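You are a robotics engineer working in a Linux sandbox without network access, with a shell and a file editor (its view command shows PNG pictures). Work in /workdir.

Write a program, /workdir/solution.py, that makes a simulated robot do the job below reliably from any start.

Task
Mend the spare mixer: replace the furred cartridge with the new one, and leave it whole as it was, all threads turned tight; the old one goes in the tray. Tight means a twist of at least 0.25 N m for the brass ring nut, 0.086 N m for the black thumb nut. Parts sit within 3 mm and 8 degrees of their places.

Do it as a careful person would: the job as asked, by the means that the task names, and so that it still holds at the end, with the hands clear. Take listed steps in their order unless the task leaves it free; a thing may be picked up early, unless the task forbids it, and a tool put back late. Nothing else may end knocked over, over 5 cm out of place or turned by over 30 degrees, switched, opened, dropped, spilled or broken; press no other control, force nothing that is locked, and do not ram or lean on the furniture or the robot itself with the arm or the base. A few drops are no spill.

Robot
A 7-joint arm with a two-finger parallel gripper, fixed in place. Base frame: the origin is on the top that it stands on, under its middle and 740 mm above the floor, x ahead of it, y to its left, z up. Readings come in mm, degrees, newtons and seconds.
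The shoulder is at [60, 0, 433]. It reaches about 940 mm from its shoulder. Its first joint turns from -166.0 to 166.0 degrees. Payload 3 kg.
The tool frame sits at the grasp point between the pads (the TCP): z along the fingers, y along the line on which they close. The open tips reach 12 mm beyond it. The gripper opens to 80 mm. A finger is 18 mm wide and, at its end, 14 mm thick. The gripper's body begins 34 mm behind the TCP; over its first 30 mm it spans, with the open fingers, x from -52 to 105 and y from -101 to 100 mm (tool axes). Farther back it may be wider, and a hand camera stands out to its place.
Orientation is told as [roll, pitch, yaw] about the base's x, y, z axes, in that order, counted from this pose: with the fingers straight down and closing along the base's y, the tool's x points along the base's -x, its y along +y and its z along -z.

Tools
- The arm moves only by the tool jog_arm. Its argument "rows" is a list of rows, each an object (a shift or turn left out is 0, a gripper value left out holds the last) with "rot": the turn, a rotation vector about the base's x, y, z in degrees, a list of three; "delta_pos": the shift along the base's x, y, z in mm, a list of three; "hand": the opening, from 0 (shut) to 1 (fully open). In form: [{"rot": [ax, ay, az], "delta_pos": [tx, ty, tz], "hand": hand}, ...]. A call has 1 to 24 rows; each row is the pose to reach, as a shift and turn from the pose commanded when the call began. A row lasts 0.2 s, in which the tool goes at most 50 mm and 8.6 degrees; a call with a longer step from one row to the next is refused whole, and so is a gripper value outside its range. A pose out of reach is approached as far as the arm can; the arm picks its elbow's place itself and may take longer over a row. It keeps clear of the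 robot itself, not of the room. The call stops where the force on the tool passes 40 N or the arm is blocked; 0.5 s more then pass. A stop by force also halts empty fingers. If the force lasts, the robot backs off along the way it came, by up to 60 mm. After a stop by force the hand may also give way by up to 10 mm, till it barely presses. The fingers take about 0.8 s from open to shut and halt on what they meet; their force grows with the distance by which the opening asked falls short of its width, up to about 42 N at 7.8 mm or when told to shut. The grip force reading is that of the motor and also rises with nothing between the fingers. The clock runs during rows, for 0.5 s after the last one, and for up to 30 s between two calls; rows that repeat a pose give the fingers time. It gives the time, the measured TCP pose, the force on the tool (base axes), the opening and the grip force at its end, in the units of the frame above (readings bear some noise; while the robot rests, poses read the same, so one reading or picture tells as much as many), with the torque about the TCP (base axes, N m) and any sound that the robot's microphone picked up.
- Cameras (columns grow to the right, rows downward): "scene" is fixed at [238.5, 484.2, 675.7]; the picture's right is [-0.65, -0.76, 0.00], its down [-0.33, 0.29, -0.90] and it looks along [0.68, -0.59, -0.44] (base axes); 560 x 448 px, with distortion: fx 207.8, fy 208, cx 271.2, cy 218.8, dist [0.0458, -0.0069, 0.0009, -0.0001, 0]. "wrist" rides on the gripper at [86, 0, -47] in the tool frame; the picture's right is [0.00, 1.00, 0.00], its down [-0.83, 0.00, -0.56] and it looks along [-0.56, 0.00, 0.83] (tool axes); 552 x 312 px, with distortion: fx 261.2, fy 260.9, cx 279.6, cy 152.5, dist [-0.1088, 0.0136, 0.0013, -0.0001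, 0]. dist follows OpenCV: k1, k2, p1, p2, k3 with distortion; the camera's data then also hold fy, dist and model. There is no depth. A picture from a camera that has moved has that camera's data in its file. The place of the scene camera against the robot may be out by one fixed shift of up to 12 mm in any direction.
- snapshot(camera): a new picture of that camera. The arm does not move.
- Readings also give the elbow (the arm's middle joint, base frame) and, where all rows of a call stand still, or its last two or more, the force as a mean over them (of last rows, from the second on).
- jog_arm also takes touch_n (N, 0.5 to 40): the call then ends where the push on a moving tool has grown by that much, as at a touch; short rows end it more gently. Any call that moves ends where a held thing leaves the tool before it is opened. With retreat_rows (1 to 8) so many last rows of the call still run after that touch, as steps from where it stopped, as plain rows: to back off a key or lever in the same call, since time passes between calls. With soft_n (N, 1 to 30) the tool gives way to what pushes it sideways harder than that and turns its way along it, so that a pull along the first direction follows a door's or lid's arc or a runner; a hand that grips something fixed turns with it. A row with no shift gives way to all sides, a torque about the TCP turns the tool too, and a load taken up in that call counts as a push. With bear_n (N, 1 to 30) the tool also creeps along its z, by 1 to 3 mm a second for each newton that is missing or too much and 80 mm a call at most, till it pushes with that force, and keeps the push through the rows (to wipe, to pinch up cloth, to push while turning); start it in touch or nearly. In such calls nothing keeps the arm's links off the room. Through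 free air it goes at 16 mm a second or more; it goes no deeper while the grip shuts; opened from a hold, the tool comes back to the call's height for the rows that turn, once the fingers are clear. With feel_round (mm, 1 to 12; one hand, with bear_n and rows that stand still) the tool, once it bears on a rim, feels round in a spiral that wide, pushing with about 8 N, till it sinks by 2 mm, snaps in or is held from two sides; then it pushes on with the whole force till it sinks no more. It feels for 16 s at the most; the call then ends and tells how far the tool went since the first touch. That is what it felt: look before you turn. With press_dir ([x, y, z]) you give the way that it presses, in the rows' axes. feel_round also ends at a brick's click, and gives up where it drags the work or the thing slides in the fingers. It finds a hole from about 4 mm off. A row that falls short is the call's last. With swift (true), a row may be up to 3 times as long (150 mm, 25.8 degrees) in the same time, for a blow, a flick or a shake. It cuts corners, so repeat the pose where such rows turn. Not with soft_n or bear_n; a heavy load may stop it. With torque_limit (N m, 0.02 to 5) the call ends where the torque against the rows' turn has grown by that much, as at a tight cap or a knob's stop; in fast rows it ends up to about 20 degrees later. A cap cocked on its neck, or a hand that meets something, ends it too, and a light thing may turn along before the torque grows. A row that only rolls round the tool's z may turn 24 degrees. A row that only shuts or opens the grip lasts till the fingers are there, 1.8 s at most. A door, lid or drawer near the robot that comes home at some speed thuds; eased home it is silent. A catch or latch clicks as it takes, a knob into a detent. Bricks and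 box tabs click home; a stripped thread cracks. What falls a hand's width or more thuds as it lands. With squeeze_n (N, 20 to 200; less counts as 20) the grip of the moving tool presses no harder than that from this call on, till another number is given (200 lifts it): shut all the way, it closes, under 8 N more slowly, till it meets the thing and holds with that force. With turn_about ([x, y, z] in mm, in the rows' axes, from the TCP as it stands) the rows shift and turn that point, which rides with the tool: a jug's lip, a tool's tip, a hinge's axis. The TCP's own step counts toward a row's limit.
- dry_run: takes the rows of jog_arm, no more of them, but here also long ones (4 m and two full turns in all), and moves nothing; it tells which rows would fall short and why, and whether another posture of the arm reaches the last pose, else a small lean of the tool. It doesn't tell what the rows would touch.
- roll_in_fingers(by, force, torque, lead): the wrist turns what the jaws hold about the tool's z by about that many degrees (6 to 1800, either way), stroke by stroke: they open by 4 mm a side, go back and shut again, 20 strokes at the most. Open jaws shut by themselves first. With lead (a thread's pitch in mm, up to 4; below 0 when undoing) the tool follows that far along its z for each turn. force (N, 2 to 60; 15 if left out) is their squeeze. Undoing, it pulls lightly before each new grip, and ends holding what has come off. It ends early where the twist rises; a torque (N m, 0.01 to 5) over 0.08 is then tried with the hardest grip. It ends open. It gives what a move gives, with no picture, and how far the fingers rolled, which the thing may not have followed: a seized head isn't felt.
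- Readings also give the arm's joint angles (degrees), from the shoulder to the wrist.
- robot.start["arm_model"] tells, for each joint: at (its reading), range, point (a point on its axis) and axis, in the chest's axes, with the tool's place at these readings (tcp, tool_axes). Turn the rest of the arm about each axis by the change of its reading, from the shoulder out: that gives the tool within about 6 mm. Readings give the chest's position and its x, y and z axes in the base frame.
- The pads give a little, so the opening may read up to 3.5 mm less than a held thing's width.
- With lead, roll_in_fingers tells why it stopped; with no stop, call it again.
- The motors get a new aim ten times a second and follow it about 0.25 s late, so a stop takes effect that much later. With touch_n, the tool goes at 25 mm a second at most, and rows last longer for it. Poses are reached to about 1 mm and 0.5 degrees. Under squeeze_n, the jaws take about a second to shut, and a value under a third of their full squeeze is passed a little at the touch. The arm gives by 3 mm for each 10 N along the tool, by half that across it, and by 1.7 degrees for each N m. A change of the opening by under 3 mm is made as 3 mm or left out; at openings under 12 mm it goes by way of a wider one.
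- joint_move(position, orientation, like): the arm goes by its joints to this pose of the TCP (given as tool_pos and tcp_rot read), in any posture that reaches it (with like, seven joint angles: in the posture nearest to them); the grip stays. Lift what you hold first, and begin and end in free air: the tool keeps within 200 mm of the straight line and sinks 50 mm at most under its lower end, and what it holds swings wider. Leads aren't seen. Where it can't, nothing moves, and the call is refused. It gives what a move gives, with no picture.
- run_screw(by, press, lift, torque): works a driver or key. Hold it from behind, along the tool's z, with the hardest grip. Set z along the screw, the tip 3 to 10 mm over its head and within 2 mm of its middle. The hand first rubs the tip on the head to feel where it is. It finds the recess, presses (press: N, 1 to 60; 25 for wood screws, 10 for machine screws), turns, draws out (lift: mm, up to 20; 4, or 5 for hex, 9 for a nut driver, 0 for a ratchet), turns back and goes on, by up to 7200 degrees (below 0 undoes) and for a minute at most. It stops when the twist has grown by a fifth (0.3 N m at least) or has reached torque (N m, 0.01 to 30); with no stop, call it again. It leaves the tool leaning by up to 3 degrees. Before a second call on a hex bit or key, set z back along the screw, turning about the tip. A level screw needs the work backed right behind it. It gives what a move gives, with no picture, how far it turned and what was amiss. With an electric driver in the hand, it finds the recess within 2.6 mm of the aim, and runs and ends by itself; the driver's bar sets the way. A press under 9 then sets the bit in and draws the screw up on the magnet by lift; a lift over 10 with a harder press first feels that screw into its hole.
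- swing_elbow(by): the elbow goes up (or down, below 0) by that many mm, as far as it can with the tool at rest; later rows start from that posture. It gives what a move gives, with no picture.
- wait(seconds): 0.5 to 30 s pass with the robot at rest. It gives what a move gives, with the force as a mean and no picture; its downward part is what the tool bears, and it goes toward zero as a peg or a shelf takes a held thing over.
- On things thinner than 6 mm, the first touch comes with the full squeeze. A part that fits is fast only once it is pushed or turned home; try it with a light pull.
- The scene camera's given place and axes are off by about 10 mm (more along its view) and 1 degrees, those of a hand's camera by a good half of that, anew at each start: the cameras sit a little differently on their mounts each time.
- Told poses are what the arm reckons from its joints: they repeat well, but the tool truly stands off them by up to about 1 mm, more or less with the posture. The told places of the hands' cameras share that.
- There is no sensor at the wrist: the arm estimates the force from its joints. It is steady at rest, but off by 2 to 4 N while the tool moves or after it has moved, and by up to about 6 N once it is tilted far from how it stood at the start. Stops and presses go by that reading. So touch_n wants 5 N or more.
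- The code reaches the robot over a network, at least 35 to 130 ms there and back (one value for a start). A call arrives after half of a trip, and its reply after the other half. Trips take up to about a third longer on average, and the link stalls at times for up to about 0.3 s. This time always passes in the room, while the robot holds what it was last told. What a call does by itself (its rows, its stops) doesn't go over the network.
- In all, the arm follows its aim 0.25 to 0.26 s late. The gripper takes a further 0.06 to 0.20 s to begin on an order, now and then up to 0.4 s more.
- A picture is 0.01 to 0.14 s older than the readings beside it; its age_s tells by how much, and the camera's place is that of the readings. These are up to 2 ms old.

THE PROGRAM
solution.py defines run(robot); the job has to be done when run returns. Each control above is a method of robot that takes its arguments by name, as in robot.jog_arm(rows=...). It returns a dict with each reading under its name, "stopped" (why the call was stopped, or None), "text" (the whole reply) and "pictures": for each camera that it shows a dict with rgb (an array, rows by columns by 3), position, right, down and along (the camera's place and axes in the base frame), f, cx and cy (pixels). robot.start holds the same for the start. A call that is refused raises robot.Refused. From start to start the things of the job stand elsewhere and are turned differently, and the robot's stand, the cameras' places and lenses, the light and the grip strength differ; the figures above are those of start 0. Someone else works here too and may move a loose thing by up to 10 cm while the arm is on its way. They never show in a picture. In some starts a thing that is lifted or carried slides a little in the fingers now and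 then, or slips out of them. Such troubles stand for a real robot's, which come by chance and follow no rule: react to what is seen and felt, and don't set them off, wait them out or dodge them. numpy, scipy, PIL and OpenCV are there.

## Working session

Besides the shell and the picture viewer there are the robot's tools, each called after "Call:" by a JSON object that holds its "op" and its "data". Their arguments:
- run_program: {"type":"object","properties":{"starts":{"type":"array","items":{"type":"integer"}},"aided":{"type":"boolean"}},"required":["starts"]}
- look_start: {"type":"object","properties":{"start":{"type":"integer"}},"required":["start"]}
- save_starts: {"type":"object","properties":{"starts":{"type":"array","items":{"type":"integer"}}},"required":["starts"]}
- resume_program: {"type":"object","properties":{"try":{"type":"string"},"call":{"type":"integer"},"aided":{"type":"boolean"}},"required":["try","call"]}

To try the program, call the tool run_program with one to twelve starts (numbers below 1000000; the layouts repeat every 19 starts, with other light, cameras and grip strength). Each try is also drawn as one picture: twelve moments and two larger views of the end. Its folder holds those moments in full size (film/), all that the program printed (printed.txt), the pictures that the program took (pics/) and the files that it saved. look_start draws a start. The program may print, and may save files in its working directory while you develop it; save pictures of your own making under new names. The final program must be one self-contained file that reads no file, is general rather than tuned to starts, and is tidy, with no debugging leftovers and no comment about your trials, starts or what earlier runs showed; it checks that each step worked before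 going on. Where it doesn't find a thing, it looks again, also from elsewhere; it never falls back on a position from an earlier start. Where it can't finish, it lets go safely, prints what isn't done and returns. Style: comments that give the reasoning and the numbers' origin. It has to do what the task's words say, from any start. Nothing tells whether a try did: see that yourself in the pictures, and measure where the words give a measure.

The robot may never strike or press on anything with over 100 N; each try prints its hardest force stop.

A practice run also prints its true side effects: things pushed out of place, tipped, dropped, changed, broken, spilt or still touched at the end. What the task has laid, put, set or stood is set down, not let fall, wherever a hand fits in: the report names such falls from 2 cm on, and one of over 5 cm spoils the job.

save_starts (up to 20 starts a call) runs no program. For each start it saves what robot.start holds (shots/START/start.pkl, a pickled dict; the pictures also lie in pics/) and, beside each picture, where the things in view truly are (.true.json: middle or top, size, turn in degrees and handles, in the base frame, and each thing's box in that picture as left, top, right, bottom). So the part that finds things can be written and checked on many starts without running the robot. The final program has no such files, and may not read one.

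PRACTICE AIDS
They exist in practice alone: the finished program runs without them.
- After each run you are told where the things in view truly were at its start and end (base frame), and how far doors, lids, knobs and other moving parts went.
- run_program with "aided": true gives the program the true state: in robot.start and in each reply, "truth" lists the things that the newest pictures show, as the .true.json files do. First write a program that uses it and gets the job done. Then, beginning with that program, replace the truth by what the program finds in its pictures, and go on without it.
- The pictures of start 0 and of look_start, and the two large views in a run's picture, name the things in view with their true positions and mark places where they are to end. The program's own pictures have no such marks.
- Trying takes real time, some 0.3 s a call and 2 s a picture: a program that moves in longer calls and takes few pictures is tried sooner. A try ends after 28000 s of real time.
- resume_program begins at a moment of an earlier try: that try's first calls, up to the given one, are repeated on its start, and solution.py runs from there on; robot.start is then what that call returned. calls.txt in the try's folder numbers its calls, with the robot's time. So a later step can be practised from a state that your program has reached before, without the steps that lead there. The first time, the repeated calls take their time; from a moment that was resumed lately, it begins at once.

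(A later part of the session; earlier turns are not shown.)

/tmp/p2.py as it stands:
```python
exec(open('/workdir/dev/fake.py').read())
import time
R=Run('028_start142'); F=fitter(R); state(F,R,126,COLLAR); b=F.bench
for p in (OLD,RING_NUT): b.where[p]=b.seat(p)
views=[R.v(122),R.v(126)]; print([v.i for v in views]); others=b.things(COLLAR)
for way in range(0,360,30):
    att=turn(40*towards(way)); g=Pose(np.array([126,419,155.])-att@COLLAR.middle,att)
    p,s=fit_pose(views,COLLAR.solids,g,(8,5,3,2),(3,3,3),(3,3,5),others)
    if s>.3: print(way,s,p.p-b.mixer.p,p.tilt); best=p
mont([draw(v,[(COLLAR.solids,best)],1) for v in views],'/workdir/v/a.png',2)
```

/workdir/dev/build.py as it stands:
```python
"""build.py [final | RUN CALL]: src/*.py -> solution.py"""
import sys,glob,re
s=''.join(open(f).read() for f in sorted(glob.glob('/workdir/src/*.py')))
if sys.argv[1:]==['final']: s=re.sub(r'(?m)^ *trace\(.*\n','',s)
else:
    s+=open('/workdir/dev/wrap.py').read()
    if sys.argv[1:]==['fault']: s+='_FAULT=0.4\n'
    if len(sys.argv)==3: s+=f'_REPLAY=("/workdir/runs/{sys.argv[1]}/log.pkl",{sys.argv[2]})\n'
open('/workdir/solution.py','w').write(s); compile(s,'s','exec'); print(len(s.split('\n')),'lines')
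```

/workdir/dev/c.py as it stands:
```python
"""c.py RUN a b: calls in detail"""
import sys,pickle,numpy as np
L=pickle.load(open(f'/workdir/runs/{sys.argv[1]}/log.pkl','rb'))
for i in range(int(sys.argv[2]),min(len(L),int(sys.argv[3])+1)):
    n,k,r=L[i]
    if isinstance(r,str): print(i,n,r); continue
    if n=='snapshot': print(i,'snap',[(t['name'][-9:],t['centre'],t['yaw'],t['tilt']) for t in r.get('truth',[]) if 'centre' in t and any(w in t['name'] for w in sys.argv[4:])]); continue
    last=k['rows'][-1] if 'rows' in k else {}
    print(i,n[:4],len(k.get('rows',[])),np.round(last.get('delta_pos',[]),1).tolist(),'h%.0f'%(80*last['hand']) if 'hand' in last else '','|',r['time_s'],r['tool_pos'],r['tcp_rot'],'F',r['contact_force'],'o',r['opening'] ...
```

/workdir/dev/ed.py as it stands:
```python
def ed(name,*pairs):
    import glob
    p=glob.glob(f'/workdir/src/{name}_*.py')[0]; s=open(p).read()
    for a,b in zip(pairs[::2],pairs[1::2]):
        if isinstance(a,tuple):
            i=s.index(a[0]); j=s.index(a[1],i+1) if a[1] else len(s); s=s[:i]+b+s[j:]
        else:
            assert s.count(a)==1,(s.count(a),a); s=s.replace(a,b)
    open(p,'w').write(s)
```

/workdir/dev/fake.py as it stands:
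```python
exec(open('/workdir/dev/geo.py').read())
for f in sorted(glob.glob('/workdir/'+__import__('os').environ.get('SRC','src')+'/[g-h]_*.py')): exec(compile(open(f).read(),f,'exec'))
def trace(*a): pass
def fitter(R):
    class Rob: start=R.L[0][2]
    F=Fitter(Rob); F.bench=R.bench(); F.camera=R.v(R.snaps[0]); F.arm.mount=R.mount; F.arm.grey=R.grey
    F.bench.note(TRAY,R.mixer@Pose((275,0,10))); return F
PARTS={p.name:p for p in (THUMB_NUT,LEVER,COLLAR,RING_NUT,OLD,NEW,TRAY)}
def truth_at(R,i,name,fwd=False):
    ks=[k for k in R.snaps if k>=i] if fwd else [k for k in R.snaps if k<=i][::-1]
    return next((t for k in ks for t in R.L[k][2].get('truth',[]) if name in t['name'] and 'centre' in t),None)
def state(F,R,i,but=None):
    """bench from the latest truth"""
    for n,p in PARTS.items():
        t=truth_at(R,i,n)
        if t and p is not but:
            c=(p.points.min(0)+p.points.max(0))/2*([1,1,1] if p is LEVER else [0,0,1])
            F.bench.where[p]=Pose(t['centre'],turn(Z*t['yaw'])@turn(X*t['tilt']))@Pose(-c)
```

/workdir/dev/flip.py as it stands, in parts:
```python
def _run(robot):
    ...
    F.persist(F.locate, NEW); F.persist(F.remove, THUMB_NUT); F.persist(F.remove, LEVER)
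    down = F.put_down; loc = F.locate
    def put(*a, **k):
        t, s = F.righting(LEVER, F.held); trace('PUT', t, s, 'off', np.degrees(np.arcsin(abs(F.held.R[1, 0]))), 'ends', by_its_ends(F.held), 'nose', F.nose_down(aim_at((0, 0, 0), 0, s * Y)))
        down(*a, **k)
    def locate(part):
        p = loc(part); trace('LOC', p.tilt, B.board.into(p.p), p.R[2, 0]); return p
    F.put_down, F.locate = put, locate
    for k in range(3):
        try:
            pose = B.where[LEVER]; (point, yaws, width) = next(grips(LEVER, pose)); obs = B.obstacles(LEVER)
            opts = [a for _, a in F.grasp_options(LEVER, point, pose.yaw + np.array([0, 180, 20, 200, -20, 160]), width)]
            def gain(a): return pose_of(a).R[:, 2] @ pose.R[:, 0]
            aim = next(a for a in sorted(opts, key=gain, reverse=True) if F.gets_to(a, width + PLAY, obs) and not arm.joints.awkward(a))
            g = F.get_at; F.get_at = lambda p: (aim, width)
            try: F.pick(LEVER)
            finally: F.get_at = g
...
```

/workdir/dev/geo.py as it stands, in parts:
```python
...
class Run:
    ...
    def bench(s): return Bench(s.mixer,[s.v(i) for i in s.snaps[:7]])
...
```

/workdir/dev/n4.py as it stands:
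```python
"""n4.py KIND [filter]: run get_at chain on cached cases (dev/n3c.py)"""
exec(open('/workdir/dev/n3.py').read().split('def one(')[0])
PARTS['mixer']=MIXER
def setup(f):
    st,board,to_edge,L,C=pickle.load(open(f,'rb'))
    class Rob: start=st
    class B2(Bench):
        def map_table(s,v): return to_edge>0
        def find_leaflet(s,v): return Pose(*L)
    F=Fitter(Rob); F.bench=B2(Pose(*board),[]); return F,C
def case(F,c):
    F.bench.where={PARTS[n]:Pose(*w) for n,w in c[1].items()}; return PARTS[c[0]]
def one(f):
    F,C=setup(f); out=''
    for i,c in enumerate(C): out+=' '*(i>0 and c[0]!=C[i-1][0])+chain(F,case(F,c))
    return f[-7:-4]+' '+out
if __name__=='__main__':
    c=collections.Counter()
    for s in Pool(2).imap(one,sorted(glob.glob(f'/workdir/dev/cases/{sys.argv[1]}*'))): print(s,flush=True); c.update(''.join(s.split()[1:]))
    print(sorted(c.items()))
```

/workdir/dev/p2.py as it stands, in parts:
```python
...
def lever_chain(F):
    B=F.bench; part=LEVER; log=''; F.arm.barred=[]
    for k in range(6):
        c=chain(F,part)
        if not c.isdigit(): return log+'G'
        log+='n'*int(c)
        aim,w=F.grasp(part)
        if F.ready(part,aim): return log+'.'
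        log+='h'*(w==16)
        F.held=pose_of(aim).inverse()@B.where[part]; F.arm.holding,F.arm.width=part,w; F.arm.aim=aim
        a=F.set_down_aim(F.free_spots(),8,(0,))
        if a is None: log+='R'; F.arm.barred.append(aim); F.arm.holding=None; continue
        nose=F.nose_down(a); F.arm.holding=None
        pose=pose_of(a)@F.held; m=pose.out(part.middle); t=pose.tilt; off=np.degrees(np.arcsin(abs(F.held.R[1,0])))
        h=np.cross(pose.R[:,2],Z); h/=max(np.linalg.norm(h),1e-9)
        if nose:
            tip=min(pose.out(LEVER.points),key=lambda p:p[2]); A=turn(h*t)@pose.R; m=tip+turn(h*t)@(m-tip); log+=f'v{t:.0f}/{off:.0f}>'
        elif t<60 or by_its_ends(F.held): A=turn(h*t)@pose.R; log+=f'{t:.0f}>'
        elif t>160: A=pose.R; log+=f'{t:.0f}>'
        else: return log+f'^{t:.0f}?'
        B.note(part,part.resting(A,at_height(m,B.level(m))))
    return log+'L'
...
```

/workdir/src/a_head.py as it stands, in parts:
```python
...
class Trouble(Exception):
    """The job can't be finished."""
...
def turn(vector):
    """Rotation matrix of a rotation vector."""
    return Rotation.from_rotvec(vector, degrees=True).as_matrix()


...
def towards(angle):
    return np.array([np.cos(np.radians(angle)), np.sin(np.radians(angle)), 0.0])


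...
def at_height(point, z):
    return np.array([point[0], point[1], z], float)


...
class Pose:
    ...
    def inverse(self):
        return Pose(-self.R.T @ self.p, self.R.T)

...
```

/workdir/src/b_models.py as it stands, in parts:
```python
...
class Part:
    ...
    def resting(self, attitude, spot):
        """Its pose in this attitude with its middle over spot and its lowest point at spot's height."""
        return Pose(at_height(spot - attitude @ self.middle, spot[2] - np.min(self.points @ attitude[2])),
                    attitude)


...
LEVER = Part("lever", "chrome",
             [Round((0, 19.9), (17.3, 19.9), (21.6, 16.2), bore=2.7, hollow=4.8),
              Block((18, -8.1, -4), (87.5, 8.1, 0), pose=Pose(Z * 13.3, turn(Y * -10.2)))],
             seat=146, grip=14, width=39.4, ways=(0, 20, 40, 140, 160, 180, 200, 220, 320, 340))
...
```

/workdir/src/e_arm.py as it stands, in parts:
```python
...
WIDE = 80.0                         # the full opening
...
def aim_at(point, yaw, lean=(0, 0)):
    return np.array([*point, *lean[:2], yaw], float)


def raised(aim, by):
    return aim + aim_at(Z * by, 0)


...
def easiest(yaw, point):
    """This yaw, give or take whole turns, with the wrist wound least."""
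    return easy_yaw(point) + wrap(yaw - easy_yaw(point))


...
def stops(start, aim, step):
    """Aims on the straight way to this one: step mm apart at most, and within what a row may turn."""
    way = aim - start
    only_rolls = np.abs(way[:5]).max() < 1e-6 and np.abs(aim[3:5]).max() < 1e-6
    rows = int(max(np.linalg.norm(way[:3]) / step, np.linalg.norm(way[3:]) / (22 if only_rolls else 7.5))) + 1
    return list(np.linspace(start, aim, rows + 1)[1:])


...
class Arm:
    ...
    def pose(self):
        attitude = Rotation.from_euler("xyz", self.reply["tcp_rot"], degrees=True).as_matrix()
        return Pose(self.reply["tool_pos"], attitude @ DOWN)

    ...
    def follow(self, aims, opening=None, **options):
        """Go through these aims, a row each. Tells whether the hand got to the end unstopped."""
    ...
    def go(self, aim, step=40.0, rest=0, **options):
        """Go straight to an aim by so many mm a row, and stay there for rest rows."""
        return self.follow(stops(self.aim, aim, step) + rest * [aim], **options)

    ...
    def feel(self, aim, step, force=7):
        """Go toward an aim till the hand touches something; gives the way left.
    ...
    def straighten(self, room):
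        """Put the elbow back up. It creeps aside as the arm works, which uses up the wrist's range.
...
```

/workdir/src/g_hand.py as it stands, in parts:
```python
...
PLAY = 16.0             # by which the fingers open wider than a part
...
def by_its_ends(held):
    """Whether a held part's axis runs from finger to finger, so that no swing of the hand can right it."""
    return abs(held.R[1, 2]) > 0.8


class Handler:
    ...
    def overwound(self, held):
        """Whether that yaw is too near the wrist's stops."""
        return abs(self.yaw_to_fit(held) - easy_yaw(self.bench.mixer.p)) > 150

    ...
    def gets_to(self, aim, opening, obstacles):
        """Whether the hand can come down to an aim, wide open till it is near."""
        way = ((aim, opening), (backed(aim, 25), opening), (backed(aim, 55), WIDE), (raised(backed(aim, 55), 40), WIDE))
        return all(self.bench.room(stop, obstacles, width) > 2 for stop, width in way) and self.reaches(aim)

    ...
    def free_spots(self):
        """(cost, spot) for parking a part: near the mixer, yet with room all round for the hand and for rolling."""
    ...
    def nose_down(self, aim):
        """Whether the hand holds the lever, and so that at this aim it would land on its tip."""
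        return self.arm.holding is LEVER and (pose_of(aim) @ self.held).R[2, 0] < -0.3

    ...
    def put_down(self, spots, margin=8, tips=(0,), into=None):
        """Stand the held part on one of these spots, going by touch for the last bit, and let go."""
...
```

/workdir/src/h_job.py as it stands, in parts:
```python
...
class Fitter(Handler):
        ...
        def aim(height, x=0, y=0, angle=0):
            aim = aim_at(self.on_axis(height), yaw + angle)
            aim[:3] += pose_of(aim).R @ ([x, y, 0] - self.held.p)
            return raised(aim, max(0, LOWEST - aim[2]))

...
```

```bash
cd /workdir && sed -n 120,240p src/e_arm.py; cat dev/zz.py
```

```text
    @property
    def at(self):
        """The measured pose, as an aim."""
        return aim_of(self.pose, heading(self.pose.p - SHOULDER) - sum(self.reply["joint angles"][4::2]))

    @property
    def opening(self):
        return self.reply["opening"]

    @property
    def force(self):
        return np.array(self.reply["contact_force"])

    def look(self):
        picture = self.robot.snapshot(camera="wrist")["pictures"]["wrist"]
        return View(picture, self.pose, self.mount, self.opening, self.grey)

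    def note(self, reply):
        """Keep a reply, and watch the fingers: slack or shut ones have lost what they held."""
        self.reply = reply
        self.heard += str(reply.get("heard", ""))
        part = self.holding
        if part and (reply["grip_force"] < 8 or self.opening < 2 or "left the tool" in reply["text"]):
            self.holding, self.aim = None, self.at
            raise Setback(f"the {part.name} has slipped out of the fingers")
        if part and abs(self.opening - self.width) > 4:
            self.width, self.aim = self.opening, self.at
            raise Setback(f"the {part.name} has shifted in the fingers")

    def follow(self, aims, opening=None, **options):
        """Go through these aims, a row each. Tells whether the hand got to the end unstopped."""
        hand = {} if opening is None else {"hand": float(np.clip(opening / WIDE, 0, 1))}
        for done in range(0, len(aims), 24):
            start, batch = pose_of(self.aim), aims[done:done + 24]
            rows = [{"delta_pos": (goal.p - start.p).tolist(),
                     "rot": turn_vector(goal.R @ start.R.T).tolist(), **hand} for goal in map(pose_of, batch)]
            self.note(self.robot.jog_arm(rows=rows, **options))
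            short = "out of reach" in self.reply["text"]
            self.aim = self.at if short or self.reply["stopped"] else np.array(batch[-1])
            if short:
                self.barred.append(aims[-1])
            if short or self.reply["stopped"]:
                return False
        return True

    def go(self, aim, step=40.0, rest=0, **options):
        """Go straight to an aim by so many mm a row, and stay there for rest rows."""
        return self.follow(stops(self.aim, aim, step) + rest * [aim], **options)

    def settle(self, aim):
        """In free air, bring the reading onto the aim: friction leaves the arm up to 1 mm off."""
        for _ in range(3):
            miss = np.abs(aim - self.at)
            if miss[:2].max() < 0.25 and miss[2:].max() < 0.5:
                break
            self.aim = self.at
            self.go(aim, rest=1)
        self.aim = np.array(aim)

    def feel(self, aim, step, force=7):
        """Go toward an aim till the hand touches something; gives the way left.

        The joints' friction can feign a touch, but only a real one comes again at the same place.
        """
        left = np.inf
        while True:
            arrived = self.go(aim, step, touch_n=force)
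            before, left = left, np.linalg.norm((aim - self.at)[:3])
            if arrived or not 3 < left < before - 1:
                return left

    def swing(self, aim):
        """Go to an aim by the joints, and so into the arm's usual posture, if that can be done."""
        posture, goal = self.joints.posture(aim), pose_of(aim)
        attitude = Rotation.from_matrix(goal.R @ DOWN).as_euler("xyz", degrees=True)
        with contextlib.suppress(self.robot.Refused):
            if posture:
                self.note(self.robot.joint_move(position=goal.p.tolist(), orientation=attitude.tolist(), like=posture))
                self.aim = self.at if self.reply["stopped"] else aim

    def straighten(self, room):
        """Put the elbow back up. It creeps aside as the arm works, which uses up the wrist's range.

        The hand strays meanwhile, so it first rises till room(aim) allows for that.
        """
        angles, posture, aim = self.reply["joint angles"], self.joints.posture(self.aim), self.aim
        if abs(angles[2]) > 15 and posture:
            stray = np.linalg.norm(self.joints.forward(np.add(angles, posture) / 2)[0].p - aim[:3])
            while room(aim) < 1.3 * stray and aim[2] < 350:
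                aim = raised(aim, 10)
            if aim is self.aim or self.go(aim):
                self.swing(aim)

    def unwind(self):
        """Get back into the usual posture. The hand swings wide in that, so it first rises well above the leaflet.

        There is no such way from a wrist that has flipped over, so its bend is meanwhile led round to the front.
        """
        goal = at_height(SHOULDER + 480 * towards(heading(self.aim[:3] - SHOULDER)), 350)
        for _ in range(6):
            angles = np.array(self.reply["joint angles"])
            back = np.clip(angles[4], -25, 25)
            angles[4:] = angles[4] - back, max(angles[5], 20), angles[6] + back
            point = self.aim[:3] + np.clip(goal - self.aim[:3], -30, (30, 30, 60))
            self.go(aim_of(Pose(point, self.joints.forward(angles)[0].R), self.aim[5]), touch_n=15)
        self.swing(aim_at(goal, easy_yaw(goal)))

    def shut(self, part, width):
        """Shut the fingers on a part, and check that they read this width."""
        before = self.opening
        self.go(self.aim, rest=1, opening=0)
        self.width = self.opening
        if abs(self.width - width) > 4.5:
            self.open(before)
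            raise Setback(f"the fingers missed the {part.name}")
        self.holding = part

    def open(self, opening):
        self.holding = None
        self.go(self.aim, opening=opening)
"""zz.py 'RUN:name:c1,c2' ... : zoom on things by truth"""
exec(open('/workdir/dev/geo.py').read())
ims=[]
for a in sys.argv[1:]:
    run,name,cs=a.split(':'); R=Run(run); half=55
    for i in map(int,cs.split(',')):
        v=R.v(i); t=dict(centre=eval(name),tilt='?') if name[0]=='[' else next(t for k in [v.i]+R.snaps[R.snaps.index(v.i):] for t in R.L[k][2].get('truth',[]) if name in t['name'] and 'centre' in t)
        c=v.project(np.array(t['centre'])); h=half*v.focal[0]/np.linalg.norm(v.camera.p-t['centre']); s=120/h
        im=cv2.warpAffine((255*(v.rgb[:,:,::-1]/255)**.7).astype('u1'),np.array([[s,0,120-s*c[0]],[0,s,120-s*c[1]]]),(240,240),flags=cv2.INTER_CUBIC)
        ims.append(lab(im,f"{run[-2:]}:{v.i} tilt {t['tilt']}"))
mont(ims,'/workdir/v/a.png',6)
```

```bash
cd /workdir && python dev/c.py 059_start1056 160 194 lever | cut -c1-190; grep -A3 "FLIP" runs/059_start1056/trace.txt | cut -c1-200; echo; python dev/c.py 059_start1042 176 184 lever| cut -c1-190; echo; python dev/c.py 059_start1043 116 125 lever| cut -c1-190; echo; python dev/c.py 059_start1047 172 179 lever| cut -c1-190; python dev/zz.py 059_start1056:lever:163,166,172,174,182,194 059_start1043:lever:112,120,122 059_start1047:lever:168,174,176
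```

```text
160 jog_ 16 [79.4, 1.7, 17.3] h80 | 381.6 [427.3, 107.3, 134.8] [0.0, -0.2, 164.1] F [1.1, 0.1, -2.9] o 80.1 0.1  
161 snap [('tap lever', [342.0, 147.0, 19.0], 137.0, 90)]
162 jog_ 17 [-17.9, -61.3, 0.0] h80 | 391.4 [409.2, 45.8, 135.1] [0.1, 0.0, 67.6] F [-1.2, 0.0, -1.1] o 80.1 0.0  
163 join 0 []  | 393.5 [410.1, 45.6, 135.5] [-0.1, -0.1, 67.5] F [0.2, 0.2, -1.6] o 80.1 0.1  
164 jog_ 1 [0.0, 0.0, -6.1]  | 394.3 [409.9, 45.5, 128.7] [-0.1, -0.1, 67.5] F [0.1, 0.5, -0.4] o 80.1 0.0  
165 snap [('tap lever', [342.0, 147.0, 19.0], 137.0, 90)]
166 jog_ 13 [-41.2, 82.0, 0.0] h80 | 418.1 [368.4, 127.8, 129.5] [-0.2, 0.0, 137.3] F [1.1, 0.1, -0.6] o 80.1 0.0  
167 jog_ 1 [0.0, 0.0, -39.1]  | 419.0 [368.5, 127.5, 89.3] [0.0, 0.2, 137.1] F [-0.6, -0.4, -2.1] o 80.1 0.1  
168 snap [('tap lever', [342.0, 147.0, 19.0], 137.0, 90)]
169 jog_ 1 [0.6, 0.1, -15.0] h80 | 419.9 [369.1, 128.0, 74.4] [0.0, 0.2, 137.2] F [-0.2, -0.1, -0.5] o 80.1 0.0  
170 snap [('tap lever', [342.0, 147.0, 19.0], 137.0, 90)]
171 jog_ 1 [0.0, 0.2, -10.0] h38 | 421.3 [369.0, 128.0, 65.0] [0.0, 0.2, 137.2] F [0.8, -1.7, 0.2] o 38.1 0.1  
172 jog_ 2 [0.3, 0.3, -0.2]  | 422.2 [369.2, 128.9, 64.9] [-0.3, -0.2, 137.2] F [-0.7, -1.8, -0.7] o 38.1 0.0  
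173 jog_ 2 [0.1, -0.6, -0.1]  | 423.2 [369.5, 127.9, 64.8] [0.4, 0.0, 137.2] F [2.0, -1.5, -1.9] o 38.1 0.0  
174 jog_ 2 [-0.2, 0.4, 0.0]  | 424.2 [369.3, 127.8, 64.8] [0.0, 0.2, 137.2] F [1.0, -1.0, -1.9] o 38.1 0.1  
175 jog_ 8 [0.0, 0.0, -30.0]  | 426.4 [369.5, 127.9, 34.3] [0.0, 0.2, 137.2] F [0.1, -2.2, -1.8] o 38.1 0.1  
176 jog_ 2 [0.0, 0.0, 0.0] h0 | 427.7 [369.6, 127.9, 34.3] [0.0, 0.3, 137.2] F [0.1, -2.3, -1.2] o 21.0 42.4  
177 jog_ 5 [0.0, 0.0, 40.0]  | 429.3 [369.5, 128.0, 74.7] [0.0, 0.3, 137.2] F [-0.7, -0.9, -3.1] o 21.0 43.2  
178 jog_ 24 [78.4, 300.0, 10.3]  | 435.3 [447.4, 428.2, 84.5] [-0.1, 0.0, 65.0] F [-0.7, -0.5, -2.6] o 21.0 42.8  
179 jog_ 12 [-77.6, 183.3, -10.3]  | 438.3 [369.9, 611.5, 74.4] [-0.3, -0.2, 45.2] F [0.1, -0.8, -3.5] o 21.0 42.6  
180 jog_ 1 [0.0, 0.0, 4.5]  | 439.1 [370.1, 611.5, 78.8] [-0.2, -0.2, 45.2] F [0.8, -2.7, -3.2] o 21.0 43.5  
181 snap [('tap lever', [391.0, 639.0, 64.0], 45.0, 91)]
182 jog_ 24 [0.0, 0.0, -47.0]  | 445.1 [370.7, 611.4, 34.3] [-0.2, -0.2, 45.2] F [-0.3, 0.6, -0.2] o 21.0 43.1  row 24: the force on the tool changed
183 jog_ 1 [0.0, 0.0, 0.0] h80 | 446.5 [370.7, 611.4, 34.2] [-0.2, -0.1, 45.2] F [-0.2, 0.7, -0.4] o 79.8 0.0  
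184 jog_ 1 [0.0, 0.0, 2.6]  | 447.3 [370.6, 611.7, 36.9] [0.0, 0.3, 45.2] F [-1.2, -1.3, -1.3] o 79.8 0.1  
185 jog_ 7 [19.0, -19.4, 0.0]  | 449.2 [389.5, 592.1, 37.7] [0.1, 0.3, 45.2] F [-0.6, 0.8, -0.9] o 79.8 0.1  
186 jog_ 10 [24.1, -24.6, 15.9]  | 451.8 [414.2, 567.5, 53.2] [0.0, 0.3, 45.2] F [-0.8, -0.4, 0.0] o 79.8 0.0  
187 jog_ 1 [0.0, 0.0, 0.0] h80 | 452.6 [413.9, 567.7, 53.2] [0.0, 0.3, 45.2] F [-1.0, -0.3, -0.2] o 79.8 0.1  
188 jog_ 4 [0.0, 0.0, 50.0]  | 454.0 [413.5, 567.6, 103.2] [0.0, 0.3, 45.2] F [-0.8, -2.0, -0.9] o 79.8 0.0  
189 jog_ 1 [0.0, 0.0, 0.0] h80 | 454.8 [413.7, 567.7, 103.1] [0.0, 0.3, 45.2] F [0.1, -1.8, -0.5] o 79.8 0.2  
190 jog_ 6 [-69.8, -9.0, 22.2] h80 | 456.6 [343.7, 558.2, 125.4] [-0.1, -0.1, 62.9] F [1.4, -1.2, -0.3] o 79.8 0.0  
191 snap [('tap lever', [382.0, 647.0, 10.0], 56.0, 175)]
192 jog_ 18 [-35.3, 88.3, 0.0] h80 | 464.1 [308.1, 647.3, 125.2] [0.0, 0.3, -26.0] F [1.0, 0.2, -1.3] o 79.8 0.1  
193 jog_ 1 [0.0, 0.0, -3.3]  | 464.9 [308.1, 647.4, 121.6] [0.1, 0.4, -25.9] F [-0.1, -0.5, -1.1] o 79.8 0.0  
194 snap [('tap lever', [382.0, 647.0, 10.0], 56.0, 175)]
105 220s FLIP -88 121.00
106 221s !! jog_arm ft_torque: [-0.27, 0.3, -0.36] | heard: thud
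110 228s sight lever ((0.79 [341.3 45.0 -0.09] 0.12) (0.57 [343.7 45.7 20.3] 178.25) (0.43 [350.1 44.3 7.85] 18.79))
110 228s ground 0.77 0.77 0.57 0.16
--
156 374s FLIP -92 122.10
161 382s sight lever ((0.65 [375.5 136.0 19.3] 90.97) (0.54 [374.6 114.6 29.7] 89.16) (0.50 [388.3 132.5 31.0] 90.83))
161 382s ground 0.69 0.68 0.50 91.15
161 382s examine lever [0.67] [375.9 135.8 19.9] 90.00 136.96
--
244 610s FLIP -80 121.90
249 618s sight lever ((0.85 [294.5 136.5 32.5] 174.22) (0.47 [296.9 135.0 34.8] 153.24) (0.45 [302.3 136.1 19.1] 19.06))
249 618s ground 0.27 0.87 0.67 173.86
249 618s examine lever [0.87] [293.8 136.5 31.8] 173.86 113.26

176 jog_ 1 [-0.1, -0.2, -10.0] h38 | 412.9 [332.5, 251.4, 75.0] [0.1, 0.2, 157.6] F [0.1, 0.3, -1.2] o 37.2 0.1  
177 jog_ 2 [0.5, 0.3, -0.3]  | 413.9 [333.6, 251.8, 74.4] [-0.3, -0.2, 157.6] F [0.0, 0.5, -0.9] o 37.2 0.1  
178 jog_ 2 [-0.6, -0.1, 0.3]  | 414.8 [332.5, 251.7, 74.6] [0.1, 0.2, 158.1] F [0.6, 0.8, -0.9] o 37.2 0.1  
179 jog_ 2 [0.5, 0.0, 0.1]  | 415.8 [333.5, 251.8, 74.3] [0.4, -0.2, 157.6] F [0.1, 0.4, -0.1] o 37.2 0.1  
180 jog_ 8 [-0.0, 0.0, -30.0]  | 418.0 [333.5, 252.0, 45.2] [0.4, -0.2, 157.6] F [0.5, 1.8, -1.0] o 37.2 0.0  
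181 jog_ 2 [0.0, 0.0, 0.0] h0 | 419.2 [333.5, 252.1, 45.1] [0.4, -0.2, 157.6] F [0.6, 2.2, -0.8] o 20.8 40.1  
182 jog_ 5 [0.0, -0.0, 40.0]  | 420.8 [333.2, 251.6, 84.7] [0.4, -0.2, 157.6] F [1.5, 1.5, -1.9] o 20.8 40.6  
183 jog_ 24 [-200.0, 88.7, 3.5]  | 424.1 [223.0, 275.9, 156.0] [0.2, 0.0, 153.4] F [1.0, 2.1, -2.2] o 0.0 29.0  row 9: the held thing left the tool; 
184 jog_ 1 [0.0, 0.0, 0.0] h37 | 425.3 [223.2, 276.0, 156.0] [0.2, 0.0, 153.4] F [1.1, 1.9, -2.4] o 37.0 0.0  

116 snap [('tap lever', [238.0, 674.0, 25.0], 157.0, 0)]
117 jog_ 1 [-0.4, 0.1, -15.0] h80 | 234.2 [269.0, 661.1, 64.6] [0.1, -0.2, 17.1] F [-0.8, 0.5, 0.0] o 79.9 0.0  
118 snap [('tap lever', [238.0, 674.0, 25.0], 157.0, 0)]
119 jog_ 1 [0.3, 0.1, -10.0] h55 | 235.6 [268.8, 660.4, 54.1] [0.0, -0.1, 17.6] F [-0.8, -0.8, -0.4] o 55.9 0.1  
120 jog_ 2 [0.3, 0.5, -0.1]  | 236.5 [269.3, 661.2, 53.9] [0.0, -0.1, 17.1] F [-0.7, 0.9, -0.6] o 55.9 0.1  
121 jog_ 2 [-0.2, -0.3, 0.1]  | 237.5 [269.4, 661.2, 53.9] [0.0, -0.1, 17.6] F [-0.6, 1.5, -0.6] o 55.9 0.1  
122 jog_ 2 [-0.3, -0.3, 0.1]  | 238.4 [268.9, 661.2, 53.7] [0.0, 0.4, 17.2] F [0.5, 0.3, -0.5] o 55.9 0.1  
123 jog_ 8 [-0.0, 0.0, -30.0]  | 240.8 [268.7, 661.2, 30.4] [0.2, 0.3, 17.3] F [-1.4, -0.4, 3.1] o 55.7 0.0  row 8: the force on the tool changed 
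124 jog_ 2 [0.4, -0.3, -6.4]  | 241.7 [269.7, 660.4, 27.5] [0.5, -0.3, 17.4] F [-1.0, -3.2, 6.6] o 55.2 0.2  
125 jog_ 1 [0.0, 0.0, 0.0] h55 | 242.5 [269.7, 660.4, 27.4] [0.6, -0.3, 17.4] F [-0.9, -3.0, 6.0] o 55.2 0.0  

172 snap [('tap lever', [121.0, 482.0, 15.0], 105.0, 149)]
173 jog_ 1 [-2.1, -0.9, -14.8] h80 | 423.4 [133.5, 451.1, 63.6] [0.1, 9.1, 20.1] F [-0.8, 1.9, -0.7] o 79.9 0.0  
174 snap [('tap lever', [121.0, 482.0, 15.0], 105.0, 149)]
175 jog_ 1 [-1.4, -0.6, -9.9] h55 | 424.9 [131.7, 450.1, 54.3] [0.1, 9.1, 20.1] F [0.2, 2.6, 0.6] o 55.0 0.1  
176 jog_ 2 [0.1, 0.3, -0.4]  | 425.9 [131.6, 450.3, 53.4] [0.1, 9.1, 20.1] F [-0.2, 2.5, 1.4] o 55.0 0.0  
177 jog_ 8 [-4.4, -1.6, -29.6]  | 428.1 [128.4, 449.9, 32.1] [0.1, 8.8, 20.1] F [-1.1, 3.8, 0.9] o 55.2 0.1  row 8: the force on the tool changed 
178 jog_ 2 [-1.0, -1.2, -7.8]  | 429.2 [128.2, 449.5, 31.8] [0.1, 8.8, 20.1] F [0.3, 1.8, 2.3] o 55.0 0.0  row 2: the force on the tool changed 
179 jog_ 1 [0.0, 0.0, 0.0] h56 | 430.0 [128.1, 449.5, 31.8] [0.1, 8.8, 20.1] F [0.4, 2.2, 1.6] o 55.0 0.1  
```

View /workdir/v/a.png

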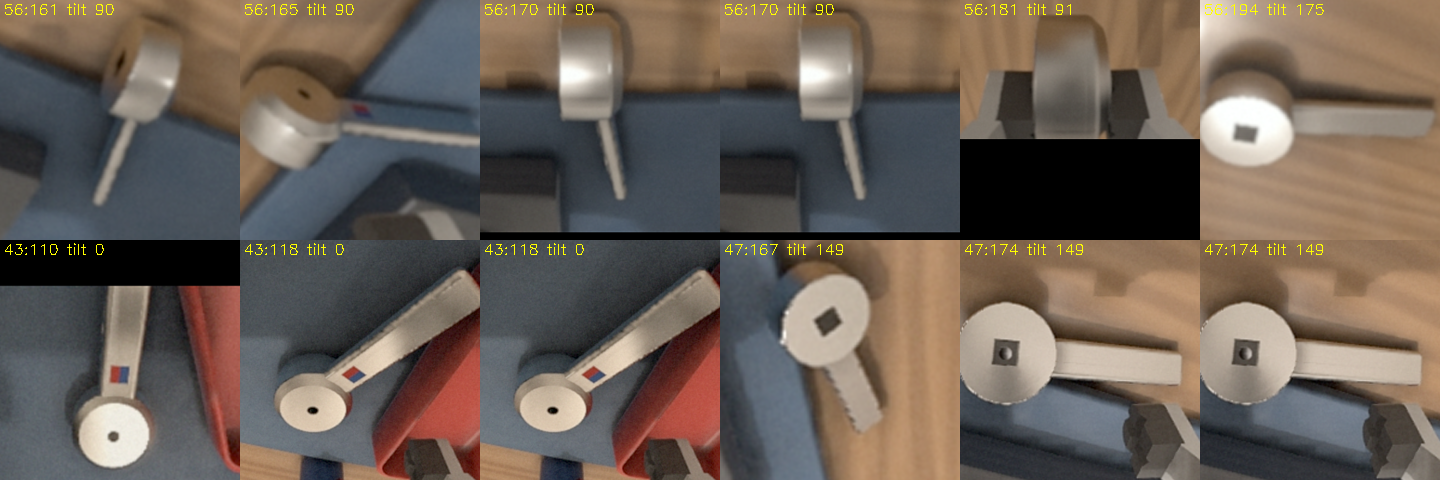

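```bash
cd /workdir && python - <<'EOF'
import sys; sys.path.insert(0,'/workdir/dev')
from ed import ed
ed('g','''        # The lever can be rolled down over its tip, which is right under the hub at a tilt of 102 degrees.
        limits = np.where((part is LEVER) & (held.R[:, 0] @ ups < -0.3), 110, 55)
''','''        # The lever can be rolled down over its tip from a little beyond the dead centre, at a tilt
        # of 102 degrees; held askew, only from short of it.
        limits = np.where((part is LEVER) & (held.R[:, 0] @ ups < -0.3), 108 - 30 * held.R[1, 0] ** 2, 55)
''','''        margin = 45 if lead or by_its_ends(self.held) else margin
        pushes = (0, WIDE) if by_its_ends(self.held) else (0,)
''','''        margin, pushes = (45, [WIDE]) if lead or by_its_ends(self.held) else (margin, [])
''','''            gap = min(*(bench.gap(option - aim_at(by * attitude[:, 2], 0), obstacles, width + PLAY) for by in pushes),
''','''            ends = [aim_at(at_height(option[:3] - by * attitude[:, 2], spot[2] + 20), option[5]) for by in pushes]
            gap = min(*(bench.gap(stop, obstacles, width + PLAY) for stop in (option, *ends)),
''','''It turns in the fingers as they straighten."""
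        arm, start = self.arm, self.arm.aim
''','''It turns in the fingers as they straighten."""
        arm, start = self.arm, self.arm.aim
        level = self.bench.level(start[:3])
''','''        arc = [aim_at(tip + turn(hinge * share) @ (start[:3] - tip) - Z, start[5], start[3:5] * max(0, 1 - 2 * share))
               for share in np.linspace(0, 1, 30)]
        arm.follow([stop for stop in arc if stop[2] > tip[2] + 24])
        arm.go(aim_at(at_height(arm.aim, tip[2] + 13), start[5]), step=2)
        self.held = arm.pose.inverse() @ LEVER.resting(turn(hinge) @ pose.R, at_height(arm.aim, tip[2]))
''','''        arc = tip - Z + turn(np.linspace(0 * hinge, hinge, 30)) @ (start[:3] - tip)
        heights = np.maximum(0, arc[:, 2] - level - LEVER.grip)
        way = [aim_at(at_height(point, level + LEVER.grip + height), start[5], start[3:5] * height / max(*heights, 1))
               for point, height in zip(arc, (*heights[:-1], 0))]
        arm.follow([stop for a, b in zip([start] + way, way) for stop in stops(a, b, 6)], touch_n=22)
        self.held = arm.pose.inverse() @ LEVER.resting(turn(hinge) @ pose.R, at_height(arm.aim, level))
''','''        arm.feel(raised(aim, -2), step=2, force=6)
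        if self.nose_down(aim):
''','''        arm.feel(raised(aim, -2 - 3 * self.nose_down(aim)), step=2, force=6)
        if self.nose_down(aim):
''')
ed('h','''            self.put_down(self.free_spots())
            self.locate(part)
        raise Trouble(f"the {part.name} won't''','''            self.put_down(self.free_spots())
            if self.locate(part).tilt > 160:        # the same grip would only end the same way
                self.arm.barred.append(self.taken_at)
        raise Trouble(f"the {part.name} won't''')
EOF
sed -i 's/for k in range(3):/for k in range(4):/' dev/flip.py; OMP_NUM_THREADS=1 timeout 570 python dev/p2.py
```

```text
 4 137 15s  177>v99/20>.  v69/40>.  v92/20>.  v78/40>.
 5 138 13s  176>v75/0>.  v99/0>.  v81/40>.  176>v93/40>.
 1 1008 17s  176>v106/0>.  v82/20>.  176>176>176>176>176>176>L  v100/20>.
 0 171 18s  v75/0>.  nv91/20>.  169>v101/0>.  176>v81/40>.
 6 177 11s  176>v77/20>.  v87/40>.  v82/20>.  176>v73/0>.
 7 178 7s  v104/20>.  v97/0>.  v70/20>.  v102/0>.
 8 179 12s  176>v81/20>.  v81/40>.  v74/40>.  v81/40>.
 9 180 21s  n176>v91/20>.  176>v92/20>.  176>176>v102/0>.  v92/40>.
10 181 25s  176>v76/40>.  176>v101/20>.  G  v85/20>.
11 182 36s  v80/20>.  n177>v100/20>.  nv91/20>.  nnn177>v87/20>.
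12 183 7s  v105/0>.  v88/20>.  v83/40>.  v77/20>.
13 184 12s  v82/20>.  v81/40>.  176>176>176>176>176>176>L  v82/20>.
14 185 12s  nv82/40>.  176>v92/20>.  177>v96/0>.  v79/0>.
15 186 14s  v94/0>.  176>v103/20>.  n176>v101/20>.  v81/40>.
16 187 36s  176>v103/20>.  v87/20>.  n176>v104/20>.  nnn176>v103/20>.
17 188 18s  v101/20>.  n176>176>176>176>176>176>L  n176>v97/20>.  v84/40>.
18 1025 20s  176>v93/40>.  v91/20>.  v92/40>.  nnnv103/20>.
 2 1028 28s  n176>v88/0>.  n176>v91/20>.  n176>v88/20>.  v93/40>.
 3 1029 11s  v89/40>.  v96/0>.  v100/20>.  v82/40>.
```

```bash
cd /workdir && python - <<'EOF'
import sys; sys.path.insert(0,'/workdir/dev')
from ed import ed
ed('g','''        heights = np.maximum(0, arc[:, 2] - level - LEVER.grip)
        way = [aim_at(at_height(point, level + LEVER.grip + height), start[5], start[3:5] * height / max(*heights, 1))
               for point, height in zip(arc, (*heights[:-1], 0))]
''','''        arc[:, 2] = np.maximum(arc[:, 2], level + LEVER.grip)
        way = [aim_at(point, start[5], start[3:5] * (point - arc[-1])[2] / max(np.ptp(arc[:, 2]), 1)) for point in arc]
''','''            if cost < best and swing:       # the next grip will be straight, or lean the other way if it still lies
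                again = aim_at(option[:3], option[5], -0.3 * option[3:5] * (tilt > 45))
                cost += 40 * (not self.gets_to(again, WIDE, obstacles))
            elif cost < best and self.overwound(self.held):     # or it will be from the other side
                cost += 40 * (not self.gets_to(aim_at(option[:3], easiest(yaw + 180, spot)), WIDE, obstacles))
''','''            if cost < best and (swing or tilt > 160 or self.overwound(self.held)):
                cost += 40 * (not self.gets_to(self.next_grip(option, rest), WIDE, obstacles))
''','''    def set_down_aim(''','''    @staticmethod
    def next_grip(aim, pose):
        """Roughly the aim for a better grip on a part that this aim puts down at this pose."""
        if pose.tilt > 160:     # leaning away from the lever's handle
            return aim_at(aim[:3], easiest(pose.yaw + 180, pose.p), 40 * towards(pose.yaw - 90))
        if np.abs(aim[3:5]).max() > 1:      # straight, or leaning the other way if it still lies
            return aim_at(aim[:3], aim[5], -0.3 * aim[3:5] * (pose.tilt > 45))
        return aim_at(aim[:3], easiest(aim[5] + 180, pose.p))

    def set_down_aim(''')
EOF
sed -i 's/elif t>160: A=pose.R;/elif t>160: F.arm.barred.append(aim); A=pose.R;/' dev/p2.py;  OMP_NUM_THREADS=1 timeout 570 python dev/p2.py
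```

```text
 4 137 13s  177>v78/0>.  v69/40>.  v92/20>.  v78/40>.
 5 138 11s  176>v75/0>.  v99/0>.  v81/40>.  176>v75/40>.
 1 1008 14s  176>v86/0>.  v82/20>.  176>v82/20>.  v100/20>.
 0 171 14s  v75/0>.  nv91/20>.  169>v82/20>.  176>v76/40>.
 6 177 9s  176>v81/40>.  v87/40>.  v82/20>.  176>v76/20>.
 7 178 7s  v104/20>.  v97/0>.  v70/20>.  v102/0>.
 8 179 11s  176>v79/0>.  v81/40>.  v74/40>.  v81/40>.
 9 180 19s  n176>v73/0>.  176>v87/40>.  176>v86/0>.  v92/40>.
10 181 22s  176>v76/40>.  176>v79/0>.  G  v85/20>.
11 182 37s  v80/20>.  n177>v95/40>.  nv91/20>.  nnn177>v93/40>0>.
12 183 7s  v105/0>.  v88/20>.  v83/40>.  v77/20>.
13 184 10s  v82/20>.  v81/40>.  176>v89/0>.  v82/20>.
14 185 11s  nv82/40>.  176>v88/20>.  177>v84/20>.  v79/0>.
15 186 16s  v94/0>.  176>v81/20>.  n176>v73/20>.  v81/40>.
16 187 33s  176>v75/0>.  v87/20>.  n176>v80/20>.  nnn176>v75/0>.
17 188 16s  v101/20>.  n176>v85/20>.  n176>v82/20>.  v84/40>.
18 1025 17s  176>v71/0>.  v91/20>.  v92/40>.  nnnv103/20>.
 2 1028 19s  n176>v88/20>.  n176>v85/0>.  n176>v88/20>.  v93/40>.
 3 1029 10s  v89/40>.  v96/0>.  v100/20>.  v82/40>.
```

```bash
cd /workdir && python dev/build.py && cat dev/flip.py >> solution.py
```

```text
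2124 lines
```

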